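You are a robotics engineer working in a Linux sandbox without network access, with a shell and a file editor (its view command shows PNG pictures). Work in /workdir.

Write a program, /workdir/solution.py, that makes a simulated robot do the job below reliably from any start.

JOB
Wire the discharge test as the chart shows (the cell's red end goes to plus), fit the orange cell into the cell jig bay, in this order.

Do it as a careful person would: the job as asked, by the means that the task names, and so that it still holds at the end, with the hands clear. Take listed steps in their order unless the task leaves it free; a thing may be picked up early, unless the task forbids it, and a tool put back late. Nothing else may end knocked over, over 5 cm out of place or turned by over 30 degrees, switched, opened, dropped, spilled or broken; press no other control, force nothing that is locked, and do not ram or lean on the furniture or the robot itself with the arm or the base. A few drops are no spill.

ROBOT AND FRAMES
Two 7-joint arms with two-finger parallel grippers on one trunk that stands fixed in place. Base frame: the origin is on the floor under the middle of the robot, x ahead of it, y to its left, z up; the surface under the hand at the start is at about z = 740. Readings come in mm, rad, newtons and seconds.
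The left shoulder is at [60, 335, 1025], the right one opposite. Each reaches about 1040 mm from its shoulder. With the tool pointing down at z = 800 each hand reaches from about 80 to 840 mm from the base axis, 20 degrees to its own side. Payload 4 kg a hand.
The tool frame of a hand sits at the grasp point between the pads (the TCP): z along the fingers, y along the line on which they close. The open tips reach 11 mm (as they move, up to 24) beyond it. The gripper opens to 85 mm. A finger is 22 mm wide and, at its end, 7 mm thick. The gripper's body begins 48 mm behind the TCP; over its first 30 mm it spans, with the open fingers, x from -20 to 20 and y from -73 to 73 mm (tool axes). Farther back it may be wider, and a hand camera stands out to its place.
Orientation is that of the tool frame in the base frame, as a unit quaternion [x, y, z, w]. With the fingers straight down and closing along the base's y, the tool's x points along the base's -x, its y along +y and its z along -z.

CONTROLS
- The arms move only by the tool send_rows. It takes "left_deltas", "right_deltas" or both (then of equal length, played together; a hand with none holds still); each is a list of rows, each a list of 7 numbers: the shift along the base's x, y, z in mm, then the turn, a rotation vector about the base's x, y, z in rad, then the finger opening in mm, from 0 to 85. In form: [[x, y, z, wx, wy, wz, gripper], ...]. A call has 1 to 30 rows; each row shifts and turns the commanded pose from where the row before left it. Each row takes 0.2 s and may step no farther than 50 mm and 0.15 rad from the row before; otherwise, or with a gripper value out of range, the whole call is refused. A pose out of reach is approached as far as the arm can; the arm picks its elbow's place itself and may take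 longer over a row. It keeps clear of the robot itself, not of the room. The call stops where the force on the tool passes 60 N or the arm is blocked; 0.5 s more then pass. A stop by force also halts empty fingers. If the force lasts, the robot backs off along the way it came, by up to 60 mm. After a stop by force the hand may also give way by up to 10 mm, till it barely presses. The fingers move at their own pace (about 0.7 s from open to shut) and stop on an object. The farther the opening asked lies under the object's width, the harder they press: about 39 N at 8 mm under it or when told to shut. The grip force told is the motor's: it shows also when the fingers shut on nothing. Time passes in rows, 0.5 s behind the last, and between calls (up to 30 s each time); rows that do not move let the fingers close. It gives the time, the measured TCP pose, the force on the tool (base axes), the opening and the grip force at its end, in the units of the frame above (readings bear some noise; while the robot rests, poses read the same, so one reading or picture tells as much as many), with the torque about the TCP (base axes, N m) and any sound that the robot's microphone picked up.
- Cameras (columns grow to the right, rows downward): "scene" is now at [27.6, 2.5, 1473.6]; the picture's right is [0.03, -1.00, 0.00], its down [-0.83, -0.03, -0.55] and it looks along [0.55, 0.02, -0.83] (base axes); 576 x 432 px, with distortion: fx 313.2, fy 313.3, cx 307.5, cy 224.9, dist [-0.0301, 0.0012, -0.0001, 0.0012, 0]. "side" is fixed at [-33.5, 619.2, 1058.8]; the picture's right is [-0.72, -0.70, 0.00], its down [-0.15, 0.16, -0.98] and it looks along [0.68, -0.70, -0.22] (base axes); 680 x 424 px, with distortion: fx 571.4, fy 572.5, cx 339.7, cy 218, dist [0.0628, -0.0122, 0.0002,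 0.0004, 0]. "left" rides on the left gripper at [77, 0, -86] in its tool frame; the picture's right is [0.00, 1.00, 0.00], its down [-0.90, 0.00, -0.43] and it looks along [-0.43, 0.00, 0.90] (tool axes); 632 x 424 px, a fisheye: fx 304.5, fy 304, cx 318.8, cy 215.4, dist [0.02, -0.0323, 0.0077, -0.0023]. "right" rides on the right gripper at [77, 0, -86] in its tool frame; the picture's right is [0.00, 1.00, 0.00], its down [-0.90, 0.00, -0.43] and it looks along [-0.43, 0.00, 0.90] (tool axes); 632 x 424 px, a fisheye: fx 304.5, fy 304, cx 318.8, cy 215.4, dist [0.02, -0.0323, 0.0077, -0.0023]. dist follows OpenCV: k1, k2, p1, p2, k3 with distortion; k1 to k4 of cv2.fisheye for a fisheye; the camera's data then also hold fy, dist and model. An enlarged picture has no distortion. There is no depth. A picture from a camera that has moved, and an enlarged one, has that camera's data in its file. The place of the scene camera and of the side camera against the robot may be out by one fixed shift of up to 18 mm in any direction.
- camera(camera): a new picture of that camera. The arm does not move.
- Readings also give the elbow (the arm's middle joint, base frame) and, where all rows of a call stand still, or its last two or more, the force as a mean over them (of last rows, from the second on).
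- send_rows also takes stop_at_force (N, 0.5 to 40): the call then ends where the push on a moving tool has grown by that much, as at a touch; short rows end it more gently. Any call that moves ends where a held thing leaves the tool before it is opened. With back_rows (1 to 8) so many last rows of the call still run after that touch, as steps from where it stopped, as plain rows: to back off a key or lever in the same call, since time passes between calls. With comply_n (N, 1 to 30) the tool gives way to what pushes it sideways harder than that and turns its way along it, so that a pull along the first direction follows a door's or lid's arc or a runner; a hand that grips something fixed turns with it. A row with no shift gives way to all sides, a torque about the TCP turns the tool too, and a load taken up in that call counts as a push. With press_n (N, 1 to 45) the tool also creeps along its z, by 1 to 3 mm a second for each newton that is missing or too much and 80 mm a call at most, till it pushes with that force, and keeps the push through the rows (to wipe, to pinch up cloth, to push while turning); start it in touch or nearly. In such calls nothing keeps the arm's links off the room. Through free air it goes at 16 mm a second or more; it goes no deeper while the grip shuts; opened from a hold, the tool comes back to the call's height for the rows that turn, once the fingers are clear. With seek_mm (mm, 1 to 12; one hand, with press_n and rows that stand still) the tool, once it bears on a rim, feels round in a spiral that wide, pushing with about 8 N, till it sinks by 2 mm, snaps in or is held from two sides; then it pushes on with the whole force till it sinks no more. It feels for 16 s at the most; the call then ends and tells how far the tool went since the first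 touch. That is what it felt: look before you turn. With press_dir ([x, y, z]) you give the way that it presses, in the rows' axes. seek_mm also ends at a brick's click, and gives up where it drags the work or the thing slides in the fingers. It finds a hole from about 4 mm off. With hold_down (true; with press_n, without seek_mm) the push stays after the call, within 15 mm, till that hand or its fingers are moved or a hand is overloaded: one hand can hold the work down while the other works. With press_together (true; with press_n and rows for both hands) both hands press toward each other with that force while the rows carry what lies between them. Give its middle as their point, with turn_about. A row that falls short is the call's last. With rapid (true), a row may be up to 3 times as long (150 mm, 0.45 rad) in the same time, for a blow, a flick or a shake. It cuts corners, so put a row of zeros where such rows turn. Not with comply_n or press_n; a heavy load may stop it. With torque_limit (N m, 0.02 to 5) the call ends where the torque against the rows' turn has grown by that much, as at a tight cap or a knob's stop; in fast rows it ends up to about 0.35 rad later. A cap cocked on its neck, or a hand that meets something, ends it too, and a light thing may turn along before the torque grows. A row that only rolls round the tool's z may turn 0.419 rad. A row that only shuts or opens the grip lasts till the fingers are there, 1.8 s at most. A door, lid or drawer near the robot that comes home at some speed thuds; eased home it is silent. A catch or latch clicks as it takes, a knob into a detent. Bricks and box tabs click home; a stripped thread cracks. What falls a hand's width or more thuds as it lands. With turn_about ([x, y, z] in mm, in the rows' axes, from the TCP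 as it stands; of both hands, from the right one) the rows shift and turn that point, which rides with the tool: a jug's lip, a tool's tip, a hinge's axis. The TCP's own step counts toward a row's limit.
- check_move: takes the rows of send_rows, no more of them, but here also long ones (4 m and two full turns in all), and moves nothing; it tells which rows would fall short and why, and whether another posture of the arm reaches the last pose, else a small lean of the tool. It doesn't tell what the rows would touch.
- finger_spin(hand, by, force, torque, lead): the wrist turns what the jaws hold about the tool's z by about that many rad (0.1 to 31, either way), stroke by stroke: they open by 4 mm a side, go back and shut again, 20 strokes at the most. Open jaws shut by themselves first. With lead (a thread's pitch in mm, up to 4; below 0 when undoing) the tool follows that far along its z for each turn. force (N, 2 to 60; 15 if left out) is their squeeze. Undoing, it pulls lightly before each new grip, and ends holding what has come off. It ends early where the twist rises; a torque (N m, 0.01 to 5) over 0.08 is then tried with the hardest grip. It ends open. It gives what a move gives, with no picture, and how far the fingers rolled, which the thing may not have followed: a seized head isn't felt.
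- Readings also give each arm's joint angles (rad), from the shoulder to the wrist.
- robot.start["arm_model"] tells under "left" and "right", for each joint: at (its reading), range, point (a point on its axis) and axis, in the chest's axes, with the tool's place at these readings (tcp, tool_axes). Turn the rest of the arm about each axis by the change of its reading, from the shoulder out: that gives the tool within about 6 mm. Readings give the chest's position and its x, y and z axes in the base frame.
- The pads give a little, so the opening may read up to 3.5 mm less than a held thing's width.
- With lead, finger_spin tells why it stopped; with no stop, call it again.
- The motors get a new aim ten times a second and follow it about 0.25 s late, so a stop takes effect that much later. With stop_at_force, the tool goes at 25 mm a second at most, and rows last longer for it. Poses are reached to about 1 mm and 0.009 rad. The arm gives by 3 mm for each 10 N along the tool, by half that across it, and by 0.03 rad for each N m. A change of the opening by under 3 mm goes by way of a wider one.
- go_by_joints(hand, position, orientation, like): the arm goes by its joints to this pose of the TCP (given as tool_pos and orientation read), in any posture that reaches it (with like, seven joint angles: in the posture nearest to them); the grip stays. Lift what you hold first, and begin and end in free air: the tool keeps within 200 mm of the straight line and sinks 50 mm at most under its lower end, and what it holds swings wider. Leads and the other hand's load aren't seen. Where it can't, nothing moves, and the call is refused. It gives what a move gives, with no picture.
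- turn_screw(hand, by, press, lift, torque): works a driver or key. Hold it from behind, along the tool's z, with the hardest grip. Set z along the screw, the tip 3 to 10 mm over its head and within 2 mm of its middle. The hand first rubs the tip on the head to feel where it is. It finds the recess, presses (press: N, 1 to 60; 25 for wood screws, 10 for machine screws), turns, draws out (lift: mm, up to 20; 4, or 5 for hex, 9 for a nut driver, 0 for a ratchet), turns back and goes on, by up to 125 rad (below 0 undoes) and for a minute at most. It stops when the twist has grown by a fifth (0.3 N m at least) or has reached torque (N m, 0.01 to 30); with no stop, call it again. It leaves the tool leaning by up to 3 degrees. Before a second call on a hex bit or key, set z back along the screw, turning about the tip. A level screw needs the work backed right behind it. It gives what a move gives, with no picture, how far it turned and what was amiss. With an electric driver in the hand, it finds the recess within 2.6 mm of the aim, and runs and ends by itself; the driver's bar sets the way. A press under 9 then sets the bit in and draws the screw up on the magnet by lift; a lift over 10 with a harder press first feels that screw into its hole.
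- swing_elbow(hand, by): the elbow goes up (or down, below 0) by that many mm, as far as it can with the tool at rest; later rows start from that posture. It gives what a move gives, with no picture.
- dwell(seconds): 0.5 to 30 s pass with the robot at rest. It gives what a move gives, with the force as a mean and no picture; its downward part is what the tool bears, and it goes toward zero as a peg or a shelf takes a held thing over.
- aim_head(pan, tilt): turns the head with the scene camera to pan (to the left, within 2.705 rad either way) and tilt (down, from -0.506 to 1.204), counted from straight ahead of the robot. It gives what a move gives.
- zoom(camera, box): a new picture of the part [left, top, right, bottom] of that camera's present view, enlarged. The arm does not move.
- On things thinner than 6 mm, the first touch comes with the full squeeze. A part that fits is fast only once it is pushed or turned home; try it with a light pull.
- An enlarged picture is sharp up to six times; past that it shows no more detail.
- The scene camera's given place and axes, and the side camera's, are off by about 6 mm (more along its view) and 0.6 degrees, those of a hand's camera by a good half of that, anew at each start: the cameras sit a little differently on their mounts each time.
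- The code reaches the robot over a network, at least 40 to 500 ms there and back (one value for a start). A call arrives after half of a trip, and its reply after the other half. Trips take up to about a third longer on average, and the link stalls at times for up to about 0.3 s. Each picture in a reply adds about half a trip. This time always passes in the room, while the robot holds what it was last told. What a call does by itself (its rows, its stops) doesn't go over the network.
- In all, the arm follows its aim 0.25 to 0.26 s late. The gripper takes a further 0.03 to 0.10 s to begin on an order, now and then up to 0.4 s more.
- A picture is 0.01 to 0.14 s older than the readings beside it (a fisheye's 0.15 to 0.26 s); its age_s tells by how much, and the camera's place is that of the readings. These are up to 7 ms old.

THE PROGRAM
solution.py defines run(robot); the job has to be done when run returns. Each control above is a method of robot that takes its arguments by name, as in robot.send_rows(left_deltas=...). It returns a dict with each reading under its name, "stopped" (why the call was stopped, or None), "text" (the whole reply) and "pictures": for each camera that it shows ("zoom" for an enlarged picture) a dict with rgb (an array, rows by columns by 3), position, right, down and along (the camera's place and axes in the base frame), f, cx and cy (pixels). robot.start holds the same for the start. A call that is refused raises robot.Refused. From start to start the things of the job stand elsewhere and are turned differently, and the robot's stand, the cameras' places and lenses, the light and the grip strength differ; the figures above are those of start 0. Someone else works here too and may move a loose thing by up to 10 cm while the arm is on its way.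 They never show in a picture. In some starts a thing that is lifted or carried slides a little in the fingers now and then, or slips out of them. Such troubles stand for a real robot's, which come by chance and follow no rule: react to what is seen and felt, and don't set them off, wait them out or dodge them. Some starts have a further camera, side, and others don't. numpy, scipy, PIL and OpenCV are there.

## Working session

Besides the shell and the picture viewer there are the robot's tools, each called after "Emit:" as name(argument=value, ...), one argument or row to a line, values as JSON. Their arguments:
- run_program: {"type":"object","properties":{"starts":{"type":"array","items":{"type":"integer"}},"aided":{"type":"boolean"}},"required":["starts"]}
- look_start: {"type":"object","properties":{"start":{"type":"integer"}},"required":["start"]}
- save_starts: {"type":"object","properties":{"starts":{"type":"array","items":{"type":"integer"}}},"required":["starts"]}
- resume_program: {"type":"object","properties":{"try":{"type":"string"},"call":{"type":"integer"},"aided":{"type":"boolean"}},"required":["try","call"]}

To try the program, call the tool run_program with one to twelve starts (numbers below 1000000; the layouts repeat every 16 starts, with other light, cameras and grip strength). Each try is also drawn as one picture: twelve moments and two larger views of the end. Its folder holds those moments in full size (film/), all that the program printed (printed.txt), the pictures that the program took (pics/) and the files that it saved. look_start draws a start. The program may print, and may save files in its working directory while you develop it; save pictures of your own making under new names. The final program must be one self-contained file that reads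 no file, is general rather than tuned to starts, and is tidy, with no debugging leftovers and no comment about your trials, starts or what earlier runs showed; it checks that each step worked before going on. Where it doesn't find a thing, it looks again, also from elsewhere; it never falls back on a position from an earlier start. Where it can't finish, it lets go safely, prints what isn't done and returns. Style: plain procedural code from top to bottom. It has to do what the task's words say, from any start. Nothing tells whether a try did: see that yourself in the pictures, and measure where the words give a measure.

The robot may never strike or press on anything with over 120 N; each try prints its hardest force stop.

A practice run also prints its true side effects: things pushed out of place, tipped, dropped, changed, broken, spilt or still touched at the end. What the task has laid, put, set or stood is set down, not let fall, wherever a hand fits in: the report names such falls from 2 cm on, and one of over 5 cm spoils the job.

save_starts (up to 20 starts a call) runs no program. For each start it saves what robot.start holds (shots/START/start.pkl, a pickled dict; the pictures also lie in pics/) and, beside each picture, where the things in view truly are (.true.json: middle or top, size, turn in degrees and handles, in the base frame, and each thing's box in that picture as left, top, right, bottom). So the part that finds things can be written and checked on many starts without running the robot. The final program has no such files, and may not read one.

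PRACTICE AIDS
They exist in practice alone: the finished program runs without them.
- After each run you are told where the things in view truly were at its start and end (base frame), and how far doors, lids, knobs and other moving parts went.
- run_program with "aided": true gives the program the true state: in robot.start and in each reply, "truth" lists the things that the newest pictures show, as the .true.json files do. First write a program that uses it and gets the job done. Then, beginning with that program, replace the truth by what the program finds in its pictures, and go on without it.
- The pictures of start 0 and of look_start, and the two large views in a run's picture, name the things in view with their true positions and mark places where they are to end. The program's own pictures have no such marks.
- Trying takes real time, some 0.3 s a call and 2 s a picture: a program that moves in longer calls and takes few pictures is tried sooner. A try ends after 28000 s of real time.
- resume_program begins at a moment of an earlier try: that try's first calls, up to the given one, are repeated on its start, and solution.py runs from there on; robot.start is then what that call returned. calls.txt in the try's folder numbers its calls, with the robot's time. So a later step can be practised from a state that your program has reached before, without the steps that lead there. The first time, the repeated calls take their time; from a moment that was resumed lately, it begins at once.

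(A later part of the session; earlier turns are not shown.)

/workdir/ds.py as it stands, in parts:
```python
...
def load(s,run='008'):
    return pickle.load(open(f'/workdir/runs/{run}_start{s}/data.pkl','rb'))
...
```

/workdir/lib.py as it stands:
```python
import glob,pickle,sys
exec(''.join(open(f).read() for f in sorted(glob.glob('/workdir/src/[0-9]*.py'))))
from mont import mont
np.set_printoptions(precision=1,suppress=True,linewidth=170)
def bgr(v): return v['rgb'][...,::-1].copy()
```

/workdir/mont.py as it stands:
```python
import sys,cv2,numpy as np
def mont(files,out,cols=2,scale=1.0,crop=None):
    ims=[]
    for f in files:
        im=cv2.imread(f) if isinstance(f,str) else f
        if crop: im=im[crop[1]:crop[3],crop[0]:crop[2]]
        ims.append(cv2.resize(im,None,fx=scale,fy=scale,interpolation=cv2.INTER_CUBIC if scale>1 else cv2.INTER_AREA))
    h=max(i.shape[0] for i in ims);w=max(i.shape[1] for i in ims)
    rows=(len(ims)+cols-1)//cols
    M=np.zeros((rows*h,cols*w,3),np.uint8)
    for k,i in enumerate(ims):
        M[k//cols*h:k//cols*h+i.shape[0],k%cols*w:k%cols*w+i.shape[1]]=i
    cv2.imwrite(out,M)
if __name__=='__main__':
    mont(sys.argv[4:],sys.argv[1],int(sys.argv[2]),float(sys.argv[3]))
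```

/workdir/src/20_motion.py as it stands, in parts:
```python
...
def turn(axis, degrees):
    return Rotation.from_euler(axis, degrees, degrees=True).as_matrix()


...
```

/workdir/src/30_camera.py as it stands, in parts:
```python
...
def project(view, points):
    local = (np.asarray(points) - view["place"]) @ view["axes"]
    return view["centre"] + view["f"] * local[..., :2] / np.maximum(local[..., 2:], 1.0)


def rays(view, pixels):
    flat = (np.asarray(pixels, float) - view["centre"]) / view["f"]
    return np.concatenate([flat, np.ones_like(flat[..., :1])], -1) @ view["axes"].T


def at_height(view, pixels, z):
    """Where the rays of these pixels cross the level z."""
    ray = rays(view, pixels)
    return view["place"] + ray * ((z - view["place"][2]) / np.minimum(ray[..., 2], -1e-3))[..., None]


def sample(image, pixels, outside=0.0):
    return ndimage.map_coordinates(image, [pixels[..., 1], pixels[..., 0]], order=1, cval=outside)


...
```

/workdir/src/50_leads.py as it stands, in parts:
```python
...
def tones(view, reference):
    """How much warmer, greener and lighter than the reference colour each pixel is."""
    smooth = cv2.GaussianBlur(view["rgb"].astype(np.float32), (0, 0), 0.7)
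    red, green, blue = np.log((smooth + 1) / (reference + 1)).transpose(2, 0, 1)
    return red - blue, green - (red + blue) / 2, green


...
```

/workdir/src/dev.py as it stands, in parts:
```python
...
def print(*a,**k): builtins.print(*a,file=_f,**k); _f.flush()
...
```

View /workdir/v/a.png

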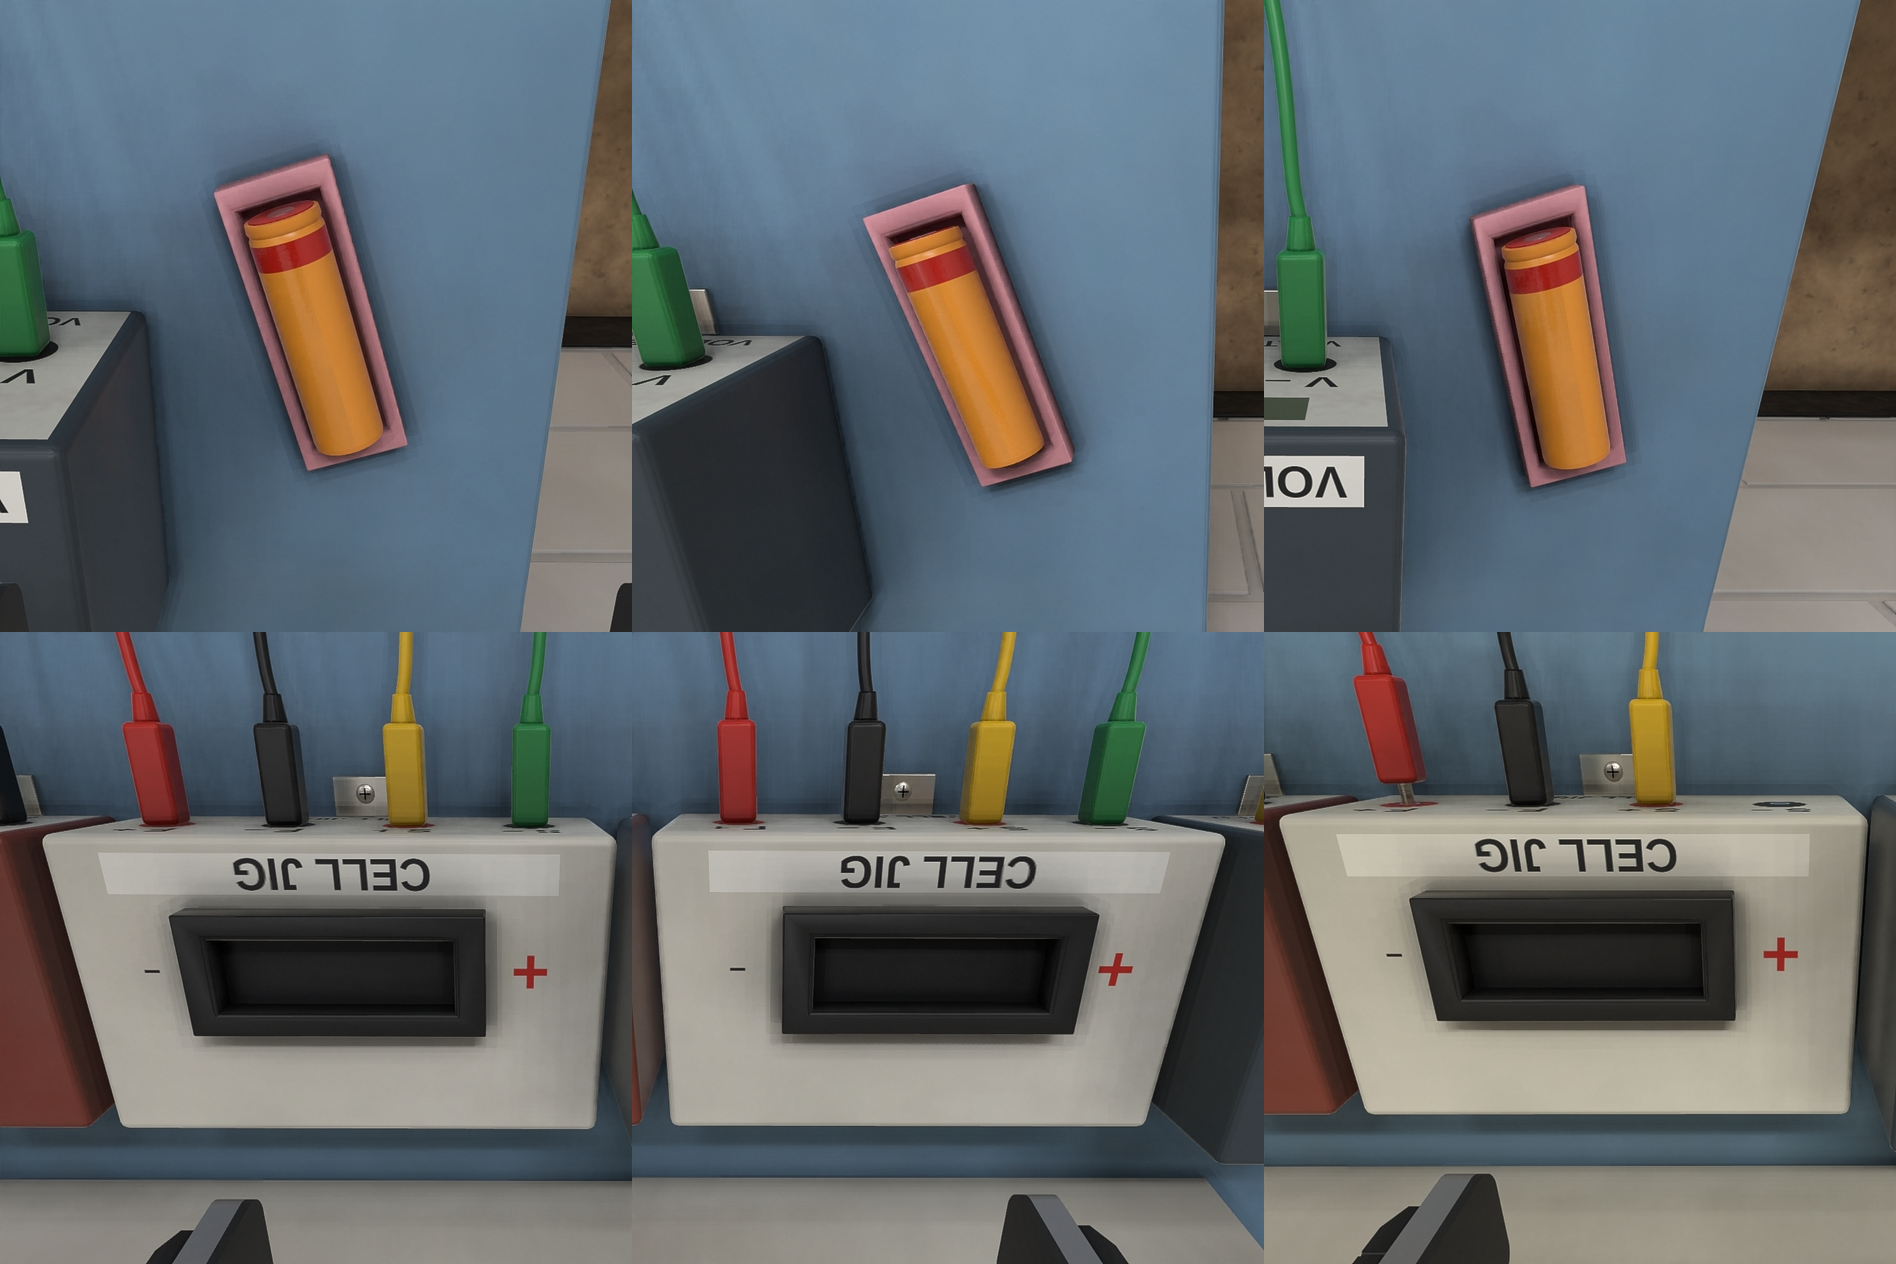

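```bash
cd /workdir && cat >> ds.py <<'E'
def tri(vs,px):
    A=np.zeros((3,3));b=np.zeros(3)
    for v,p in zip(vs,px):
        r=rays(v,p); r/=np.linalg.norm(r); M=np.eye(3)-np.outer(r,r); A+=M; b+=M@v['place']
    return np.linalg.solve(A,b)
E
python3 -c "
from ds import *
b,d=load(9)
c=[x for x in d if x[0]=='cell'][0]; y=[x for x in d if x[0]=='bay'][0]
R=turn('z',c[3][1])
for px in zip([(215,190),(329,156),(406,446),(307,470)],[(232,217),(340,185),(441,460),(351,486)],[(208,217),(319,186),(362,462),(268,487)]):
    p=tri(c[2],px); print('tray',p,(p-c[3][0])@R)
for n,a,b in (('outer',[(169,284),(485,284),(486,404),(194,403)],[(151,280),(467,282),(442,402),(150,401)]),('inner',[(206,308),(457,308),(459,382),(222,382)],[(182,306),(432,306),(416,381),(180,380)]),('jig',[(43,206),(616,210),(597,496),(121,495)],[(21,206),(593,208),(511,493),(40,492)]),('plus',[(530,340)],[(483,337)])):
    for px in zip(a,b): print(n,tri(y[2],px))
print('volt',tri([c[2][0],c[2][2]],[(55,445),(140,435)]))
ims=[cv2.resize(bgr(v)[260:420,140:520],None,fx=2.5,fy=2.5,interpolation=cv2.INTER_CUBIC) for v in y[2]]
ims=[np.clip((i/255.)**.6*255*1.5,0,255).astype(np.uint8) for i in ims]
f=[x for x in load(12)[1] if x[0]=='final'][0][2]
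for n,p in (('load',(165,390)),('load',(0,392)),('shunt',(263,360)),('shunt',(150,360)),('volt',(498,372))):
    r=rays(f,p); print(n,f['place']+r*(0-f['place'][0])/r[0])
mont(ims,'v/a.png',2,1)
"
```

```text
tray [-34.8 207.2   8. ] [-44.2 -16.7  -5.4]
tray [-43.2 238.4   5.6] [-43.3  15.6  -7.7]
tray [ 40.9 263.    9.3] [44.4 14.9 -4. ]
tray [ 49.8 232.6   9.8] [ 44.1 -16.8  -3.5]
outer [ 21.9 -46.3  75. ]
outer [21.9 45.9 75.1]
outer [59.5 46.  75.7]
outer [ 59.5 -46.1  75.7]
inner [ 29.3 -37.   74.8]
inner [29.2 37.5 74.2]
inner [53.2 37.5 73.5]
inner [ 53.1 -36.7  74. ]
jig [  2.3 -84.7  62.9]
jig [ 2.5 84.6 63. ]
jig [101.5  85.7  61.2]
jig [ 99.5 -84.5  64.9]
plus [41.7 59.9 65.1]
volt [  0.6 183.9  89.9]
load [   0.  -147.8   87.5]
load [   0.  -259.5   88.8]
shunt [  0.  -84.7  63.1]
shunt [   0.  -167.8   62.8]
volt [ 0.  80.9 73.8]
```

View /workdir/v/a.png

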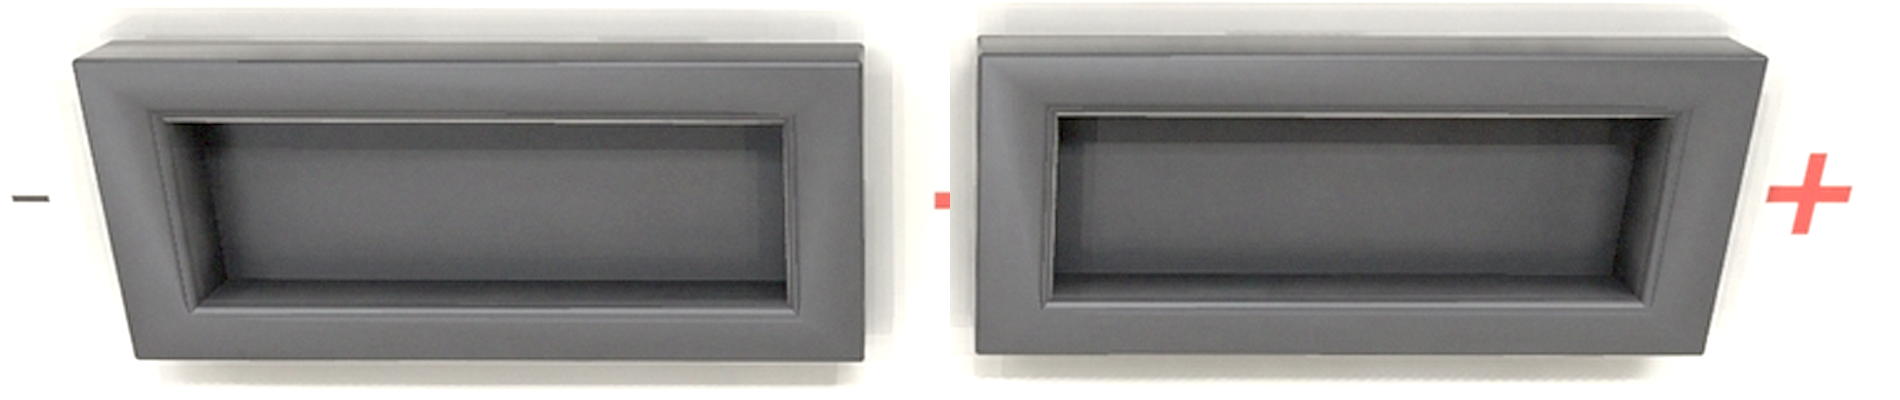

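```bash
cd /workdir && python3 -c "
from ds import *
import json
b,d=load(9)
c=[x for x in d if x[0]=='cell'][0]; y=[x for x in d if x[0]=='bay'][0]
print('chart foot',at_height(y[2][0],(300,548),0), at_height(y[2][1],(572,546),0))
st=pickle.load(open('shots/9/start.pkl','rb')); print(st.keys())
np.set_printoptions(precision=2)
for s in (9,2,4,10):
    b,d=load(s); c=[x for x in d if x[0]=='cell'][0]; v=c[2][0]; cc,yaw=c[3]
    ref=np.median(v['rgb'].reshape(-1,3),0); T=tones(v,ref); R=turn('z',yaw)
    for n,p in (('orange',[0,0,10.5]),('oside',[0,8,6]),('band',[-24,0,10.5]),('pink',[-42,0,-4]),('pink2',[0,14.5,-4]),('pinkface',[-44,0,-9])):
        q=project(v,(cc+R@p)[None]); print(s,n,np.array([sample(t,q)[0] for t in T]),end=' ')
    print()
for s in range(16):
    t=json.load(open(f'/workdir/shots/{s}/pics/000_scene.true.json'))
    t=t if isinstance(t,list) else t['things']
    print(s,[(x['centre'],x['yaw']) for x in t if x['name']=='orange cell'])
"; ls shots/9/pics; python3 mont.py v/a.png 2 1.4 start0/pics/000_side.png shots/9/pics/000_scene.png
```

```text
chart foot [167.5 -47.2   0. ] [168.2 164.    0. ]
dict_keys(['stopped', 'text', 'clock', 'left_tool_pos', 'left_orientation', 'left_ft_force', 'left_wrist_torque', 'left_grip_width', 'left_finger_force', 'left_joint angles', 'left_elbow', 'right_tool_pos', 'right_orientation', 'right_ft_force', 'right_wrist_torque', 'right_grip_width', 'right_finger_force', 'right_joint angles', 'right_elbow', 'chest position', 'chest axes', 'head pan, tilt', 'pictures', 'arm_model'])
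9 orange [1.49 0.13 0.14] 9 oside [ 1.6   0.13 -0.04] 9 band [ 2.21 -0.71 -1.31] 9 pink [ 0.61 -0.26  0.11] 9 pink2 [ 0.64 -0.26  0.03] 9 pinkface [ 0.45 -0.22 -0.29] 
2 orange [1.57 0.16 0.14] 2 oside [ 1.55  0.12 -0.04] 2 band [ 2.13 -0.67 -1.25] 2 pink [ 0.64 -0.24  0.12] 2 pink2 [ 0.7  -0.25 -0.05] 2 pinkface [ 0.03 -0.05 -0.45] 
4 orange [1.44 0.14 0.13] 4 oside [ 1.67  0.2  -0.01] 4 band [ 2.12 -0.67 -1.23] 4 pink [ 0.6  -0.23  0.15] 4 pink2 [ 0.67 -0.24 -0.07] 4 pinkface [-0.03 -0.02 -0.33] 
10 orange [1.64 0.22 0.1 ] 10 oside [ 1.76  0.22 -0.07] 10 band [ 2.22 -0.63 -1.28] 10 pink [ 0.63 -0.23  0.1 ] 10 pink2 [ 0.66 -0.23  0.02] 10 pinkface [ 0.03 -0.03 -0.35] 
0 [([540.0, 271.0, 754.0], -109.0)]
1 [([474.0, 284.0, 754.0], -74.0)]
2 [([529.0, 275.0, 754.0], -98.0)]
3 [([331.0, 235.0, 754.0], -104.0)]
4 [([403.0, 265.0, 754.0], -83.0)]
5 [([393.0, 256.0, 754.0], -79.0)]
6 [([368.0, 208.0, 754.0], -86.0)]
7 [([373.0, 221.0, 754.0], -91.0)]
8 [([403.0, 262.0, 754.0], -93.0)]
9 [([502.0, 224.0, 754.0], -73.0)]
10 [([378.0, 230.0, 754.0], -62.0)]
11 [([410.0, 275.0, 754.0], -69.0)]
12 [([348.0, 206.0, 754.0], -85.0)]
13 [([445.0, 289.0, 754.0], -64.0)]
14 [([355.0, 273.0, 754.0], -92.0)]
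15 [([423.0, 233.0, 754.0], -72.0)]
000_left.json
000_left.png
000_left.true.json
000_right.json
000_right.png
000_right.true.json
000_scene.json
000_scene.png
000_scene.true.json
000_side.json
000_side.png
000_side.true.json
```

View /workdir/v/a.png

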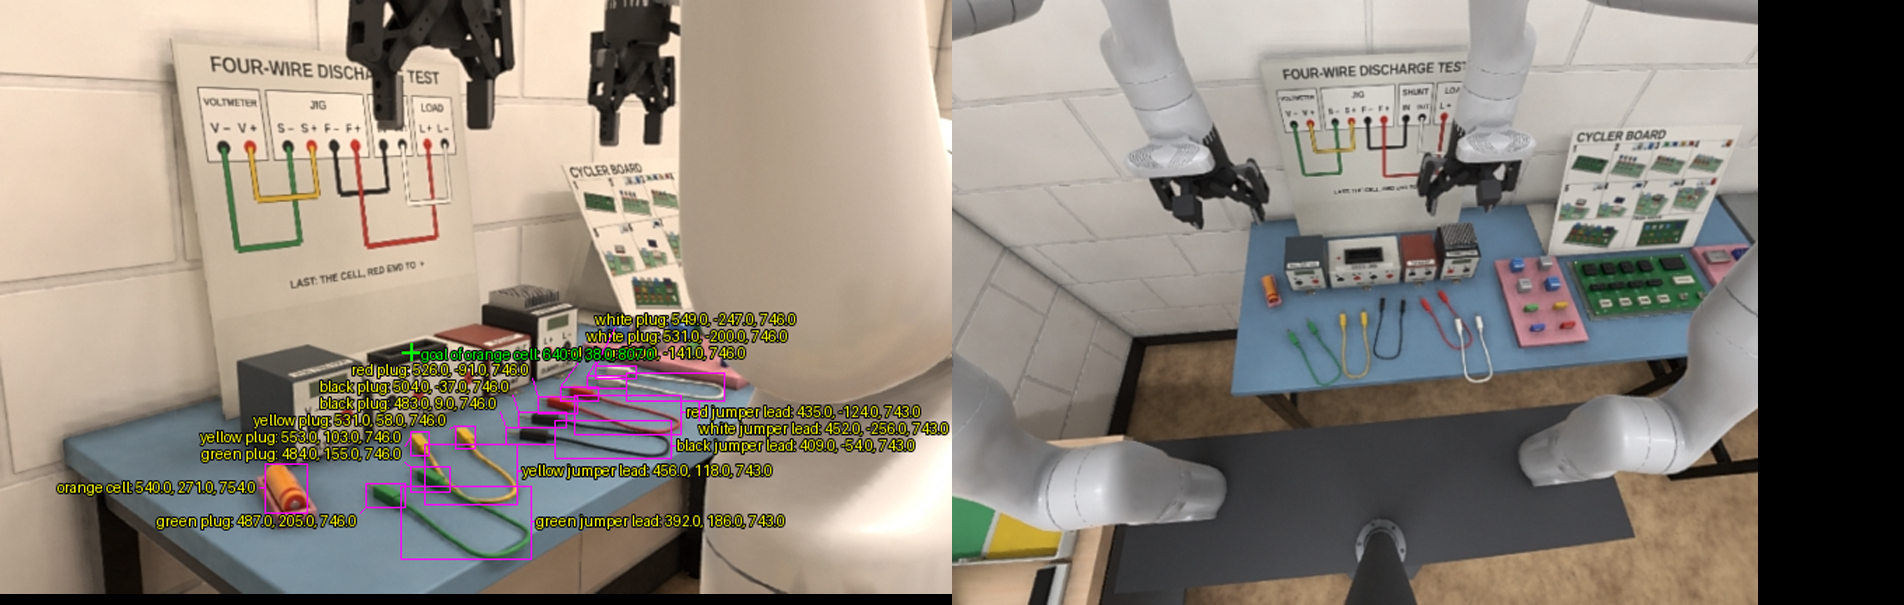

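```bash
cd /workdir; ls; wc -l src/*; cat src/10_head.py src/20_motion.py
```

```text
__pycache__
c1.py
c2.py
c3.py
c4.py
c5.py
ds.py
e1.py
e2.py
e3.py
e4.py
e5.py
e6.py
geo1.py
geo2.py
lib.py
mk.sh
mont.py
pics
runs
shots
solution.py
src
start0
v
xlib.py
   50 src/10_head.py
  133 src/20_motion.py
   59 src/30_camera.py
  119 src/40_survey.py
  229 src/50_leads.py
   23 src/dev.py
  613 total
"""Wire the four-wire discharge test as its chart shows, then fit the orange cell.

All work is planned in the bench frame. Its origin lies on the bench under the middle of the
cell jig's front, x points into the instruments, y to the left and z up. Lengths are in mm,
angles in degrees. A tool pose is a place, a yaw about z and a forward lean of the fingers.
"""
import itertools

import cv2
import numpy as np
from scipy import ndimage, optimize, spatial
from scipy.spatial.transform import Rotation

# The instruments: each socket's y and whether its ring is red, each box's y span and height.
SOCKETS = {"V-": (160, False), "V+": (120, True), "S-": (60, False), "S+": (20, True),
           "F-": (-20, False), "F+": (-60, True), "IN": (-115, False), "OUT": (-155, False),
           "L+": (-210, True), "L-": (-250, False)}
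SOCKET_Z = 36.0
SOCKET_RING = 17.0
BOXES = [(98, 182, 86), (-92, 92, 76), (-172, -98, 70), (-272, -188, 112)]

# The chart: each lead's left and right socket.
CHART = {"green": ("V-", "S-"), "yellow": ("V+", "S+"), "black": ("F-", "IN"),
         "red": ("F+", "L+"), "white": ("OUT", "L-")}

# A plug, measured along its axis from the middle of its square body.
PLUG_HALF = np.array([15.0, 6.0, 6.0])
PIN_TIP = 31.0
SLEEVE_END = -24.0
CABLE_RADIUS = 2.0
MASK_SWELL = {"green": 0.1, "yellow": 0.4, "black": -0.3, "red": 0.4, "white": 0.2}

# The robot.
HANDS = ("left", "right")
SIDE = {"left": 1, "right": -1}
CAMERA_IN_TOOL = np.array([77.0, 0.0, -86.0])
CAMERA_AXES = np.array([[0.0, 1.0, 0.0], [-0.903, 0.0, -0.43], [-0.43, 0.0, 0.903]]).T
POSTURE = [-0.4, 0.95, -1.25, 1.6, 0.95, 1.35, 2.15]
TIP_REACH = 24.5
FINGER_HALF_WIDTH = 11.0
BENCH_HEIGHT = 740.0
TRAVEL_Z = 150.0
UP = np.array([0.0, 0.0, 1.0])
AHEAD = np.array([1.0, 0.0, 0.0])
CORNERS = np.array(list(itertools.product((-1, 1), repeat=3)))


class Trouble(Exception):
    """The job cannot go on."""


# ---------------------------------------------------------------- moving

def turn(axis, degrees):
    return Rotation.from_euler(axis, degrees, degrees=True).as_matrix()


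def heading(yaw):
    return np.array([np.cos(np.radians(yaw)), np.sin(np.radians(yaw)), 0.0])


def tool_axes(yaw, lean):
    return turn("z", yaw) @ turn("y", 180.0 - lean)


def wrist_yaw(hand, yaw):
    """The same yaw within the span that this hand's wrist can turn through."""
    return SIDE[hand] * ((SIDE[hand] * yaw + 85.0) % 360.0 - 85.0)


def tool_frame(job, hand):
    """The measured place and axes of the tool in the bench frame."""
    origin, axes = job["bench"][hand]
    reading = job["reading"]
    place = axes.T @ (np.array(reading[hand + "_tool_pos"], float) - origin)
    return place, axes.T @ Rotation.from_quat(reading[hand + "_orientation"]).as_matrix()


def tool_pose(job, hand):
    place, axes = tool_frame(job, hand)
    yaw = np.degrees(np.arctan2(-axes[0, 1], axes[1, 1]))
    lean = np.degrees(np.arctan2(axes[:, 2] @ heading(yaw), -axes[2, 2]))
    return place, wrist_yaw(hand, yaw), lean


def grip_width(job, hand):
    return job["reading"][hand + "_grip_width"]


def send(job, hand, steps, **options):
    """Play steps (shift and turn in the bench frame); tell whether they ran to their end."""
    axes = job["bench"][hand][1]
    rows = [[*map(float, axes @ s[:3]), *map(float, axes @ s[3:]), float(job["opening"][hand])]
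            for s in np.array(steps, float)]
    for first in range(0, len(rows), 30):
        reply = job["robot"].send_rows(**{hand + "_deltas": rows[first:first + 30]}, **options)
        job["reading"] = reply
        if reply["stopped"]:
            return False
    return True


def rest(job, hand, rows=2, **options):
    return send(job, hand, np.zeros((rows, 6)), **options)


def set_grip(job, hand, opening):
    job["opening"][hand] = opening
    rest(job, hand, 1)


def path_steps(job, hand, place, yaw, lean, step):
    """Steps along a straight line from the measured pose to the given one."""
    start, axes = tool_frame(job, hand)
    _, yaw0, lean0 = tool_pose(job, hand)
    yaw = wrist_yaw(hand, yaw)
    angle = np.hypot(yaw - yaw0, lean - lean0)
    count = int(max(1, np.ceil(np.linalg.norm(place - start) / step), np.ceil(angle / 6.5)))
    steps = []
    for share in np.arange(1, count + 1) / count:
        following = tool_axes(yaw0 + share * (yaw - yaw0), lean0 + share * (lean - lean0))
        steps.append([*(place - start) / count,
                      *Rotation.from_matrix(following @ axes.T).as_rotvec()])
        axes = following
    return steps


def move(job, hand, place, yaw=None, lean=None, step=40.0, within=None, still=0, **options):
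    """Go to a pose and tell whether it was reached; with `within`, correct till it is that near."""
    _, yaw0, lean0 = tool_pose(job, hand)
    pose = np.array(place, float), yaw0 if yaw is None else yaw, lean0 if lean is None else lean
    for _ in range(4 if within else 2):
        steps = path_steps(job, hand, *pose, step) + [[0.0] * 6] * still
        if not send(job, hand, steps, **options):
            return False
        miss = np.linalg.norm(tool_frame(job, hand)[0] - pose[0])
        if miss < (within or 8.0):
            break
    return miss < 8.0 and abs(tool_pose(job, hand)[1] - wrist_yaw(hand, pose[1])) < 4


def shift(job, hand, by, **options):
    return move(job, hand, tool_frame(job, hand)[0] + by, **options)


def rise(job, hand, z, **options):
    """Go straight up, unless the tool is that high already."""
    missing = z - tool_frame(job, hand)[0][2]
    return missing < 4 or shift(job, hand, missing * UP, **options)


def press(job, hand, way, force, rows=6, **options):
    direction = [float(c) for c in job["bench"][hand][1] @ way]
    return rest(job, hand, rows, press_n=force, press_dir=direction, **options)


def park(job, hand):
    """Take the hand up and to its own side, out of the way of the other."""
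    origin, axes = job["bench"][hand]
    place = axes.T @ ([460.0, SIDE[hand] * 370.0, BENCH_HEIGHT + 290.0] - origin)
    if np.linalg.norm(tool_frame(job, hand)[0] - place) > 15:
        rise(job, hand, TRAVEL_Z)
        move(job, hand, place, 0.0, 0.0, step=48.0)


def mend_posture(job, hand):
    """Keep the elbow up and outward, where the arm has room in all its joints."""
    joints = job["reading"][hand + "_joint angles"]
    if joints[1] > 0.4 and -1.9 < joints[2] < -0.7 and abs(joints[4]) < 2:
        return
    rise(job, hand, TRAVEL_Z + 100)
    try:
        job["reading"] = job["robot"].go_by_joints(
            hand=hand, position=[430.0, SIDE[hand] * 200.0, BENCH_HEIGHT + 290.0],
            orientation=[0.0, 1.0, 0.0, 0.0], like=POSTURE)
    except job["robot"].Refused as refusal:
        print(f"The {hand} arm keeps its posture: {refusal}")


def take_over(job, hand):
    park(job, "left" if hand == "right" else "right")
    mend_posture(job, hand)
```

```bash
cd /workdir; cat src/30_camera.py src/40_survey.py
```

```text
# ---------------------------------------------------------------- pictures

def remount(place, axes, mount):
    """A camera's pose, put right by the shift and turn found for its mount."""
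    return place + axes @ mount[:3], axes @ Rotation.from_rotvec(mount[3:]).as_matrix()


def as_view(picture, bench, mount):
    origin, bench_axes = bench
    given = (np.array(picture["position"], float),
             np.array([picture["right"], picture["down"], picture["along"]], float).T)
    place, axes = remount(*given, mount)
    return {"rgb": picture["rgb"], "f": picture["f"], "given": given,
            "centre": np.array([picture["cx"], picture["cy"]]),
            "place": bench_axes.T @ (place - origin), "axes": bench_axes.T @ axes}


def project(view, points):
    local = (np.asarray(points) - view["place"]) @ view["axes"]
    return view["centre"] + view["f"] * local[..., :2] / np.maximum(local[..., 2:], 1.0)


def rays(view, pixels):
    flat = (np.asarray(pixels, float) - view["centre"]) / view["f"]
    return np.concatenate([flat, np.ones_like(flat[..., :1])], -1) @ view["axes"].T


def at_height(view, pixels, z):
    """Where the rays of these pixels cross the level z."""
    ray = rays(view, pixels)
    return view["place"] + ray * ((z - view["place"][2]) / np.minimum(ray[..., 2], -1e-3))[..., None]


def sample(image, pixels, outside=0.0):
    return ndimage.map_coordinates(image, [pixels[..., 1], pixels[..., 0]], order=1, cval=outside)


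def look(job, hand, target, radius):
    """An enlarged picture from the hand's camera of what lies within radius of the target."""
    lens = job["robot"].start["pictures"][hand]
    place, axes = tool_frame(job, hand)
    local = (target - place - axes @ CAMERA_IN_TOOL) @ axes @ CAMERA_AXES
    flat = local[:2] / local[2] + np.array([[-1], [1]]) * radius / local[2]
    rim = np.array([flat[0], flat[1], [flat[0, 0], flat[1, 1]], [flat[1, 0], flat[0, 1]]])
    slope = np.linalg.norm(rim, axis=1, keepdims=True) + 1e-9
    pixels = [lens["cx"], lens["cy"]] + lens["f"] * rim * np.arctan(slope) / slope
    size = np.array(lens["rgb"].shape[1::-1])
    low = np.clip(pixels.min(0), 0, size - 40)
    high = np.clip(pixels.max(0), low + 40, size)
    reply = job["robot"].zoom(camera=hand, box=[int(c) for c in (*low, *high)])
    return as_view(reply["pictures"]["zoom"], job["bench"][hand], job["mount"][hand])


def look_from(job, hand, camera_place, yaw, lean, target, radius):
    place = camera_place - tool_axes(yaw, lean) @ CAMERA_IN_TOOL
    rise(job, hand, min(place[2], TRAVEL_Z))
    move(job, hand, place, yaw, lean, still=1)
    return look(job, hand, np.array(target, float), radius)

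# ---------------------------------------------------------------- finding the instruments

def socket_place(name):
    return np.array([0.0, SOCKETS[name][0], SOCKET_Z])


def ring_blobs(view):
    """The middles of the dark or red ellipses that have a socket's size, and which are red."""
    rgb = cv2.GaussianBlur(view["rgb"].astype(np.float32), (0, 0), 0.8)
    kernel = np.ones((int(view["f"] * 0.14) | 1,) * 2, np.uint8)
    dark = rgb[..., 1] < 0.6 * cv2.morphologyEx(rgb[..., 1], cv2.MORPH_CLOSE, kernel)
    outlines, family = cv2.findContours(dark.astype(np.uint8), cv2.RETR_CCOMP, cv2.CHAIN_APPROX_NONE)
    middles, red = [], []
    for k, outline in enumerate(outlines):
        if family[0, k, 3] >= 0 or len(outline) < 16:
            continue
        middle, (short, long), _ = cv2.fitEllipse(outline)
        if not short > 3 or abs(cv2.contourArea(outline) / (np.pi / 4 * short * long) - 1) > 0.06:
            continue
        depth = (at_height(view, middle, SOCKET_Z) - view["place"]) @ view["axes"][:, 2]
        if not 0.7 < long * depth / view["f"] / SOCKET_RING < 1.6:
            continue
        inside = (outline[:, 0] - middle) * 0.65 + middle
        middles.append(middle)
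        red.append(np.median(sample(rgb[..., 0], inside) / (sample(rgb[..., 1], inside) + 8)) > 1.6)
    return np.array(middles).reshape(-1, 2), np.array(red, bool)


def match_sockets(view):
    """Lay the row of sockets over the picture's rings: pixels by name, and the row's frame."""
    pixels, red = ring_blobs(view)
    spots = at_height(view, pixels, SOCKET_Z)[:, :2]
    names = list(SOCKETS)
    model = np.array([SOCKETS[n][0] for n in names], float)
    same_colour = red[None] == np.array([SOCKETS[n][1] for n in names])[:, None]
    best = (0, {}, None)
    for i, j in itertools.permutations(range(len(spots)), 2):
        span = spots[i] - spots[j]
        if span[1] < abs(span[0]):
            continue
        for a, b in itertools.combinations(range(len(names)), 2):
            scale = np.linalg.norm(span) / (model[a] - model[b])
            if not (same_colour[a, i] and same_colour[b, j] and 0.9 < scale < 1.1):
                continue
            left = span / (model[a] - model[b])
            row = spots[i] + np.outer(model - model[a], left)
            gaps = np.where(same_colour, spatial.distance.cdist(row, spots), np.inf)
            score = np.maximum(1 - (gaps.min(1) / 6) ** 2, 0).sum()
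            if score > best[0]:
                seen = {n: pixels[g.argmin()] for n, g in zip(names, gaps) if g.min() < 6}
                frame = spots[i] - model[a] * left, np.degrees(np.arctan2(-left[0], left[1]))
                best = (score, seen, frame)
    return best[1:]


def find_instruments(job):
    """Set a first bench frame from a far picture of the sockets."""
    for hand in HANDS:
        mend_posture(job, hand)
    for hand, x, y, z in [("right", 230, 0, 260), ("right", 280, -120, 240), ("left", 300, 120, 240),
                          ("right", 150, 0, 280), ("left", 200, 280, 280)]:
        take_over(job, hand)
        view = look_from(job, hand, np.array([x, y, z]), 0.0, 28.0, [x + 300, y, SOCKET_Z], 360)
        seen, frame = match_sockets(view)
        if len(seen) >= 7:
            bench = np.array([*frame[0], BENCH_HEIGHT]), turn("z", frame[1])
            job["bench"] = {h: bench for h in HANDS}
            return
    raise Trouble("the instruments' sockets were not found")


def fit_bench(sightings, bench):
    """Fit the bench frame and the camera's mount to sockets seen from several poses."""
    def misses(guess):
        axes = turn("z", guess[3])
        parts = [guess[4:7] / 15, guess[7:] / 0.03]
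        for view, seen in sightings:
            place, camera_axes = remount(*view["given"], guess[4:])
            points = guess[:3] + np.array([socket_place(n) for n in seen]) @ axes.T
            pixels = project({**view, "place": place, "axes": camera_axes}, points)
            parts.append((pixels - np.array(list(seen.values()))).ravel())
        return np.concatenate(parts)

    yaw = np.degrees(np.arctan2(bench[1][1, 0], bench[1][0, 0]))
    fit = optimize.least_squares(misses, np.r_[bench[0], yaw, np.zeros(6)], loss="soft_l1",
                                 f_scale=0.5, x_scale=np.r_[np.ones(7), np.full(3, 0.005)])
    return (fit.x[:3], turn("z", fit.x[3])), fit.x[4:], np.percentile(np.abs(fit.fun[6:]), 80)


def calibrate(job, hand):
    """Measure the bench frame for this hand, and how its camera really sits."""
    take_over(job, hand)
    target = np.array([0.0, 50.0 if hand == "left" else -130.0, SOCKET_Z])
    sightings = []
    for extra in (0.0, 40.0):
        for yaw, lean, slope, distance in [(-45, 25, 38, 215), (-25, 45, 28, 210), (0, 0, 55, 235),
                                           (0, 48, 24, 215), (25, 10, 48, 225), (45, 30, 35, 215)]:
            yaw *= SIDE[hand]
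            way = heading(yaw) * np.cos(np.radians(slope)) - UP * np.sin(np.radians(slope))
            view = look_from(job, hand, target - way * (distance + extra), yaw, lean, target, 130)
            seen, frame = match_sockets(view)
            if len(seen) >= 4 and np.linalg.norm(frame[0]) < 30:
                sightings.append((view, seen))
        if len(sightings) >= 5:
            bench, mount, miss = fit_bench(sightings, job["bench"][hand])
            if miss < 1.0:
                job["bench"][hand], job["mount"][hand] = bench, mount
                return
    raise Trouble(f"the {hand} camera could not be set against the sockets")


def new_job(robot):
    return {"robot": robot, "reading": robot.start,
            "bench": {h: (BENCH_HEIGHT * UP, np.eye(3)) for h in HANDS},
            "mount": {h: np.zeros(6) for h in HANDS},
            "opening": {h: 85.0 for h in HANDS},
            "wired": set(), "cell fitted": False}
```

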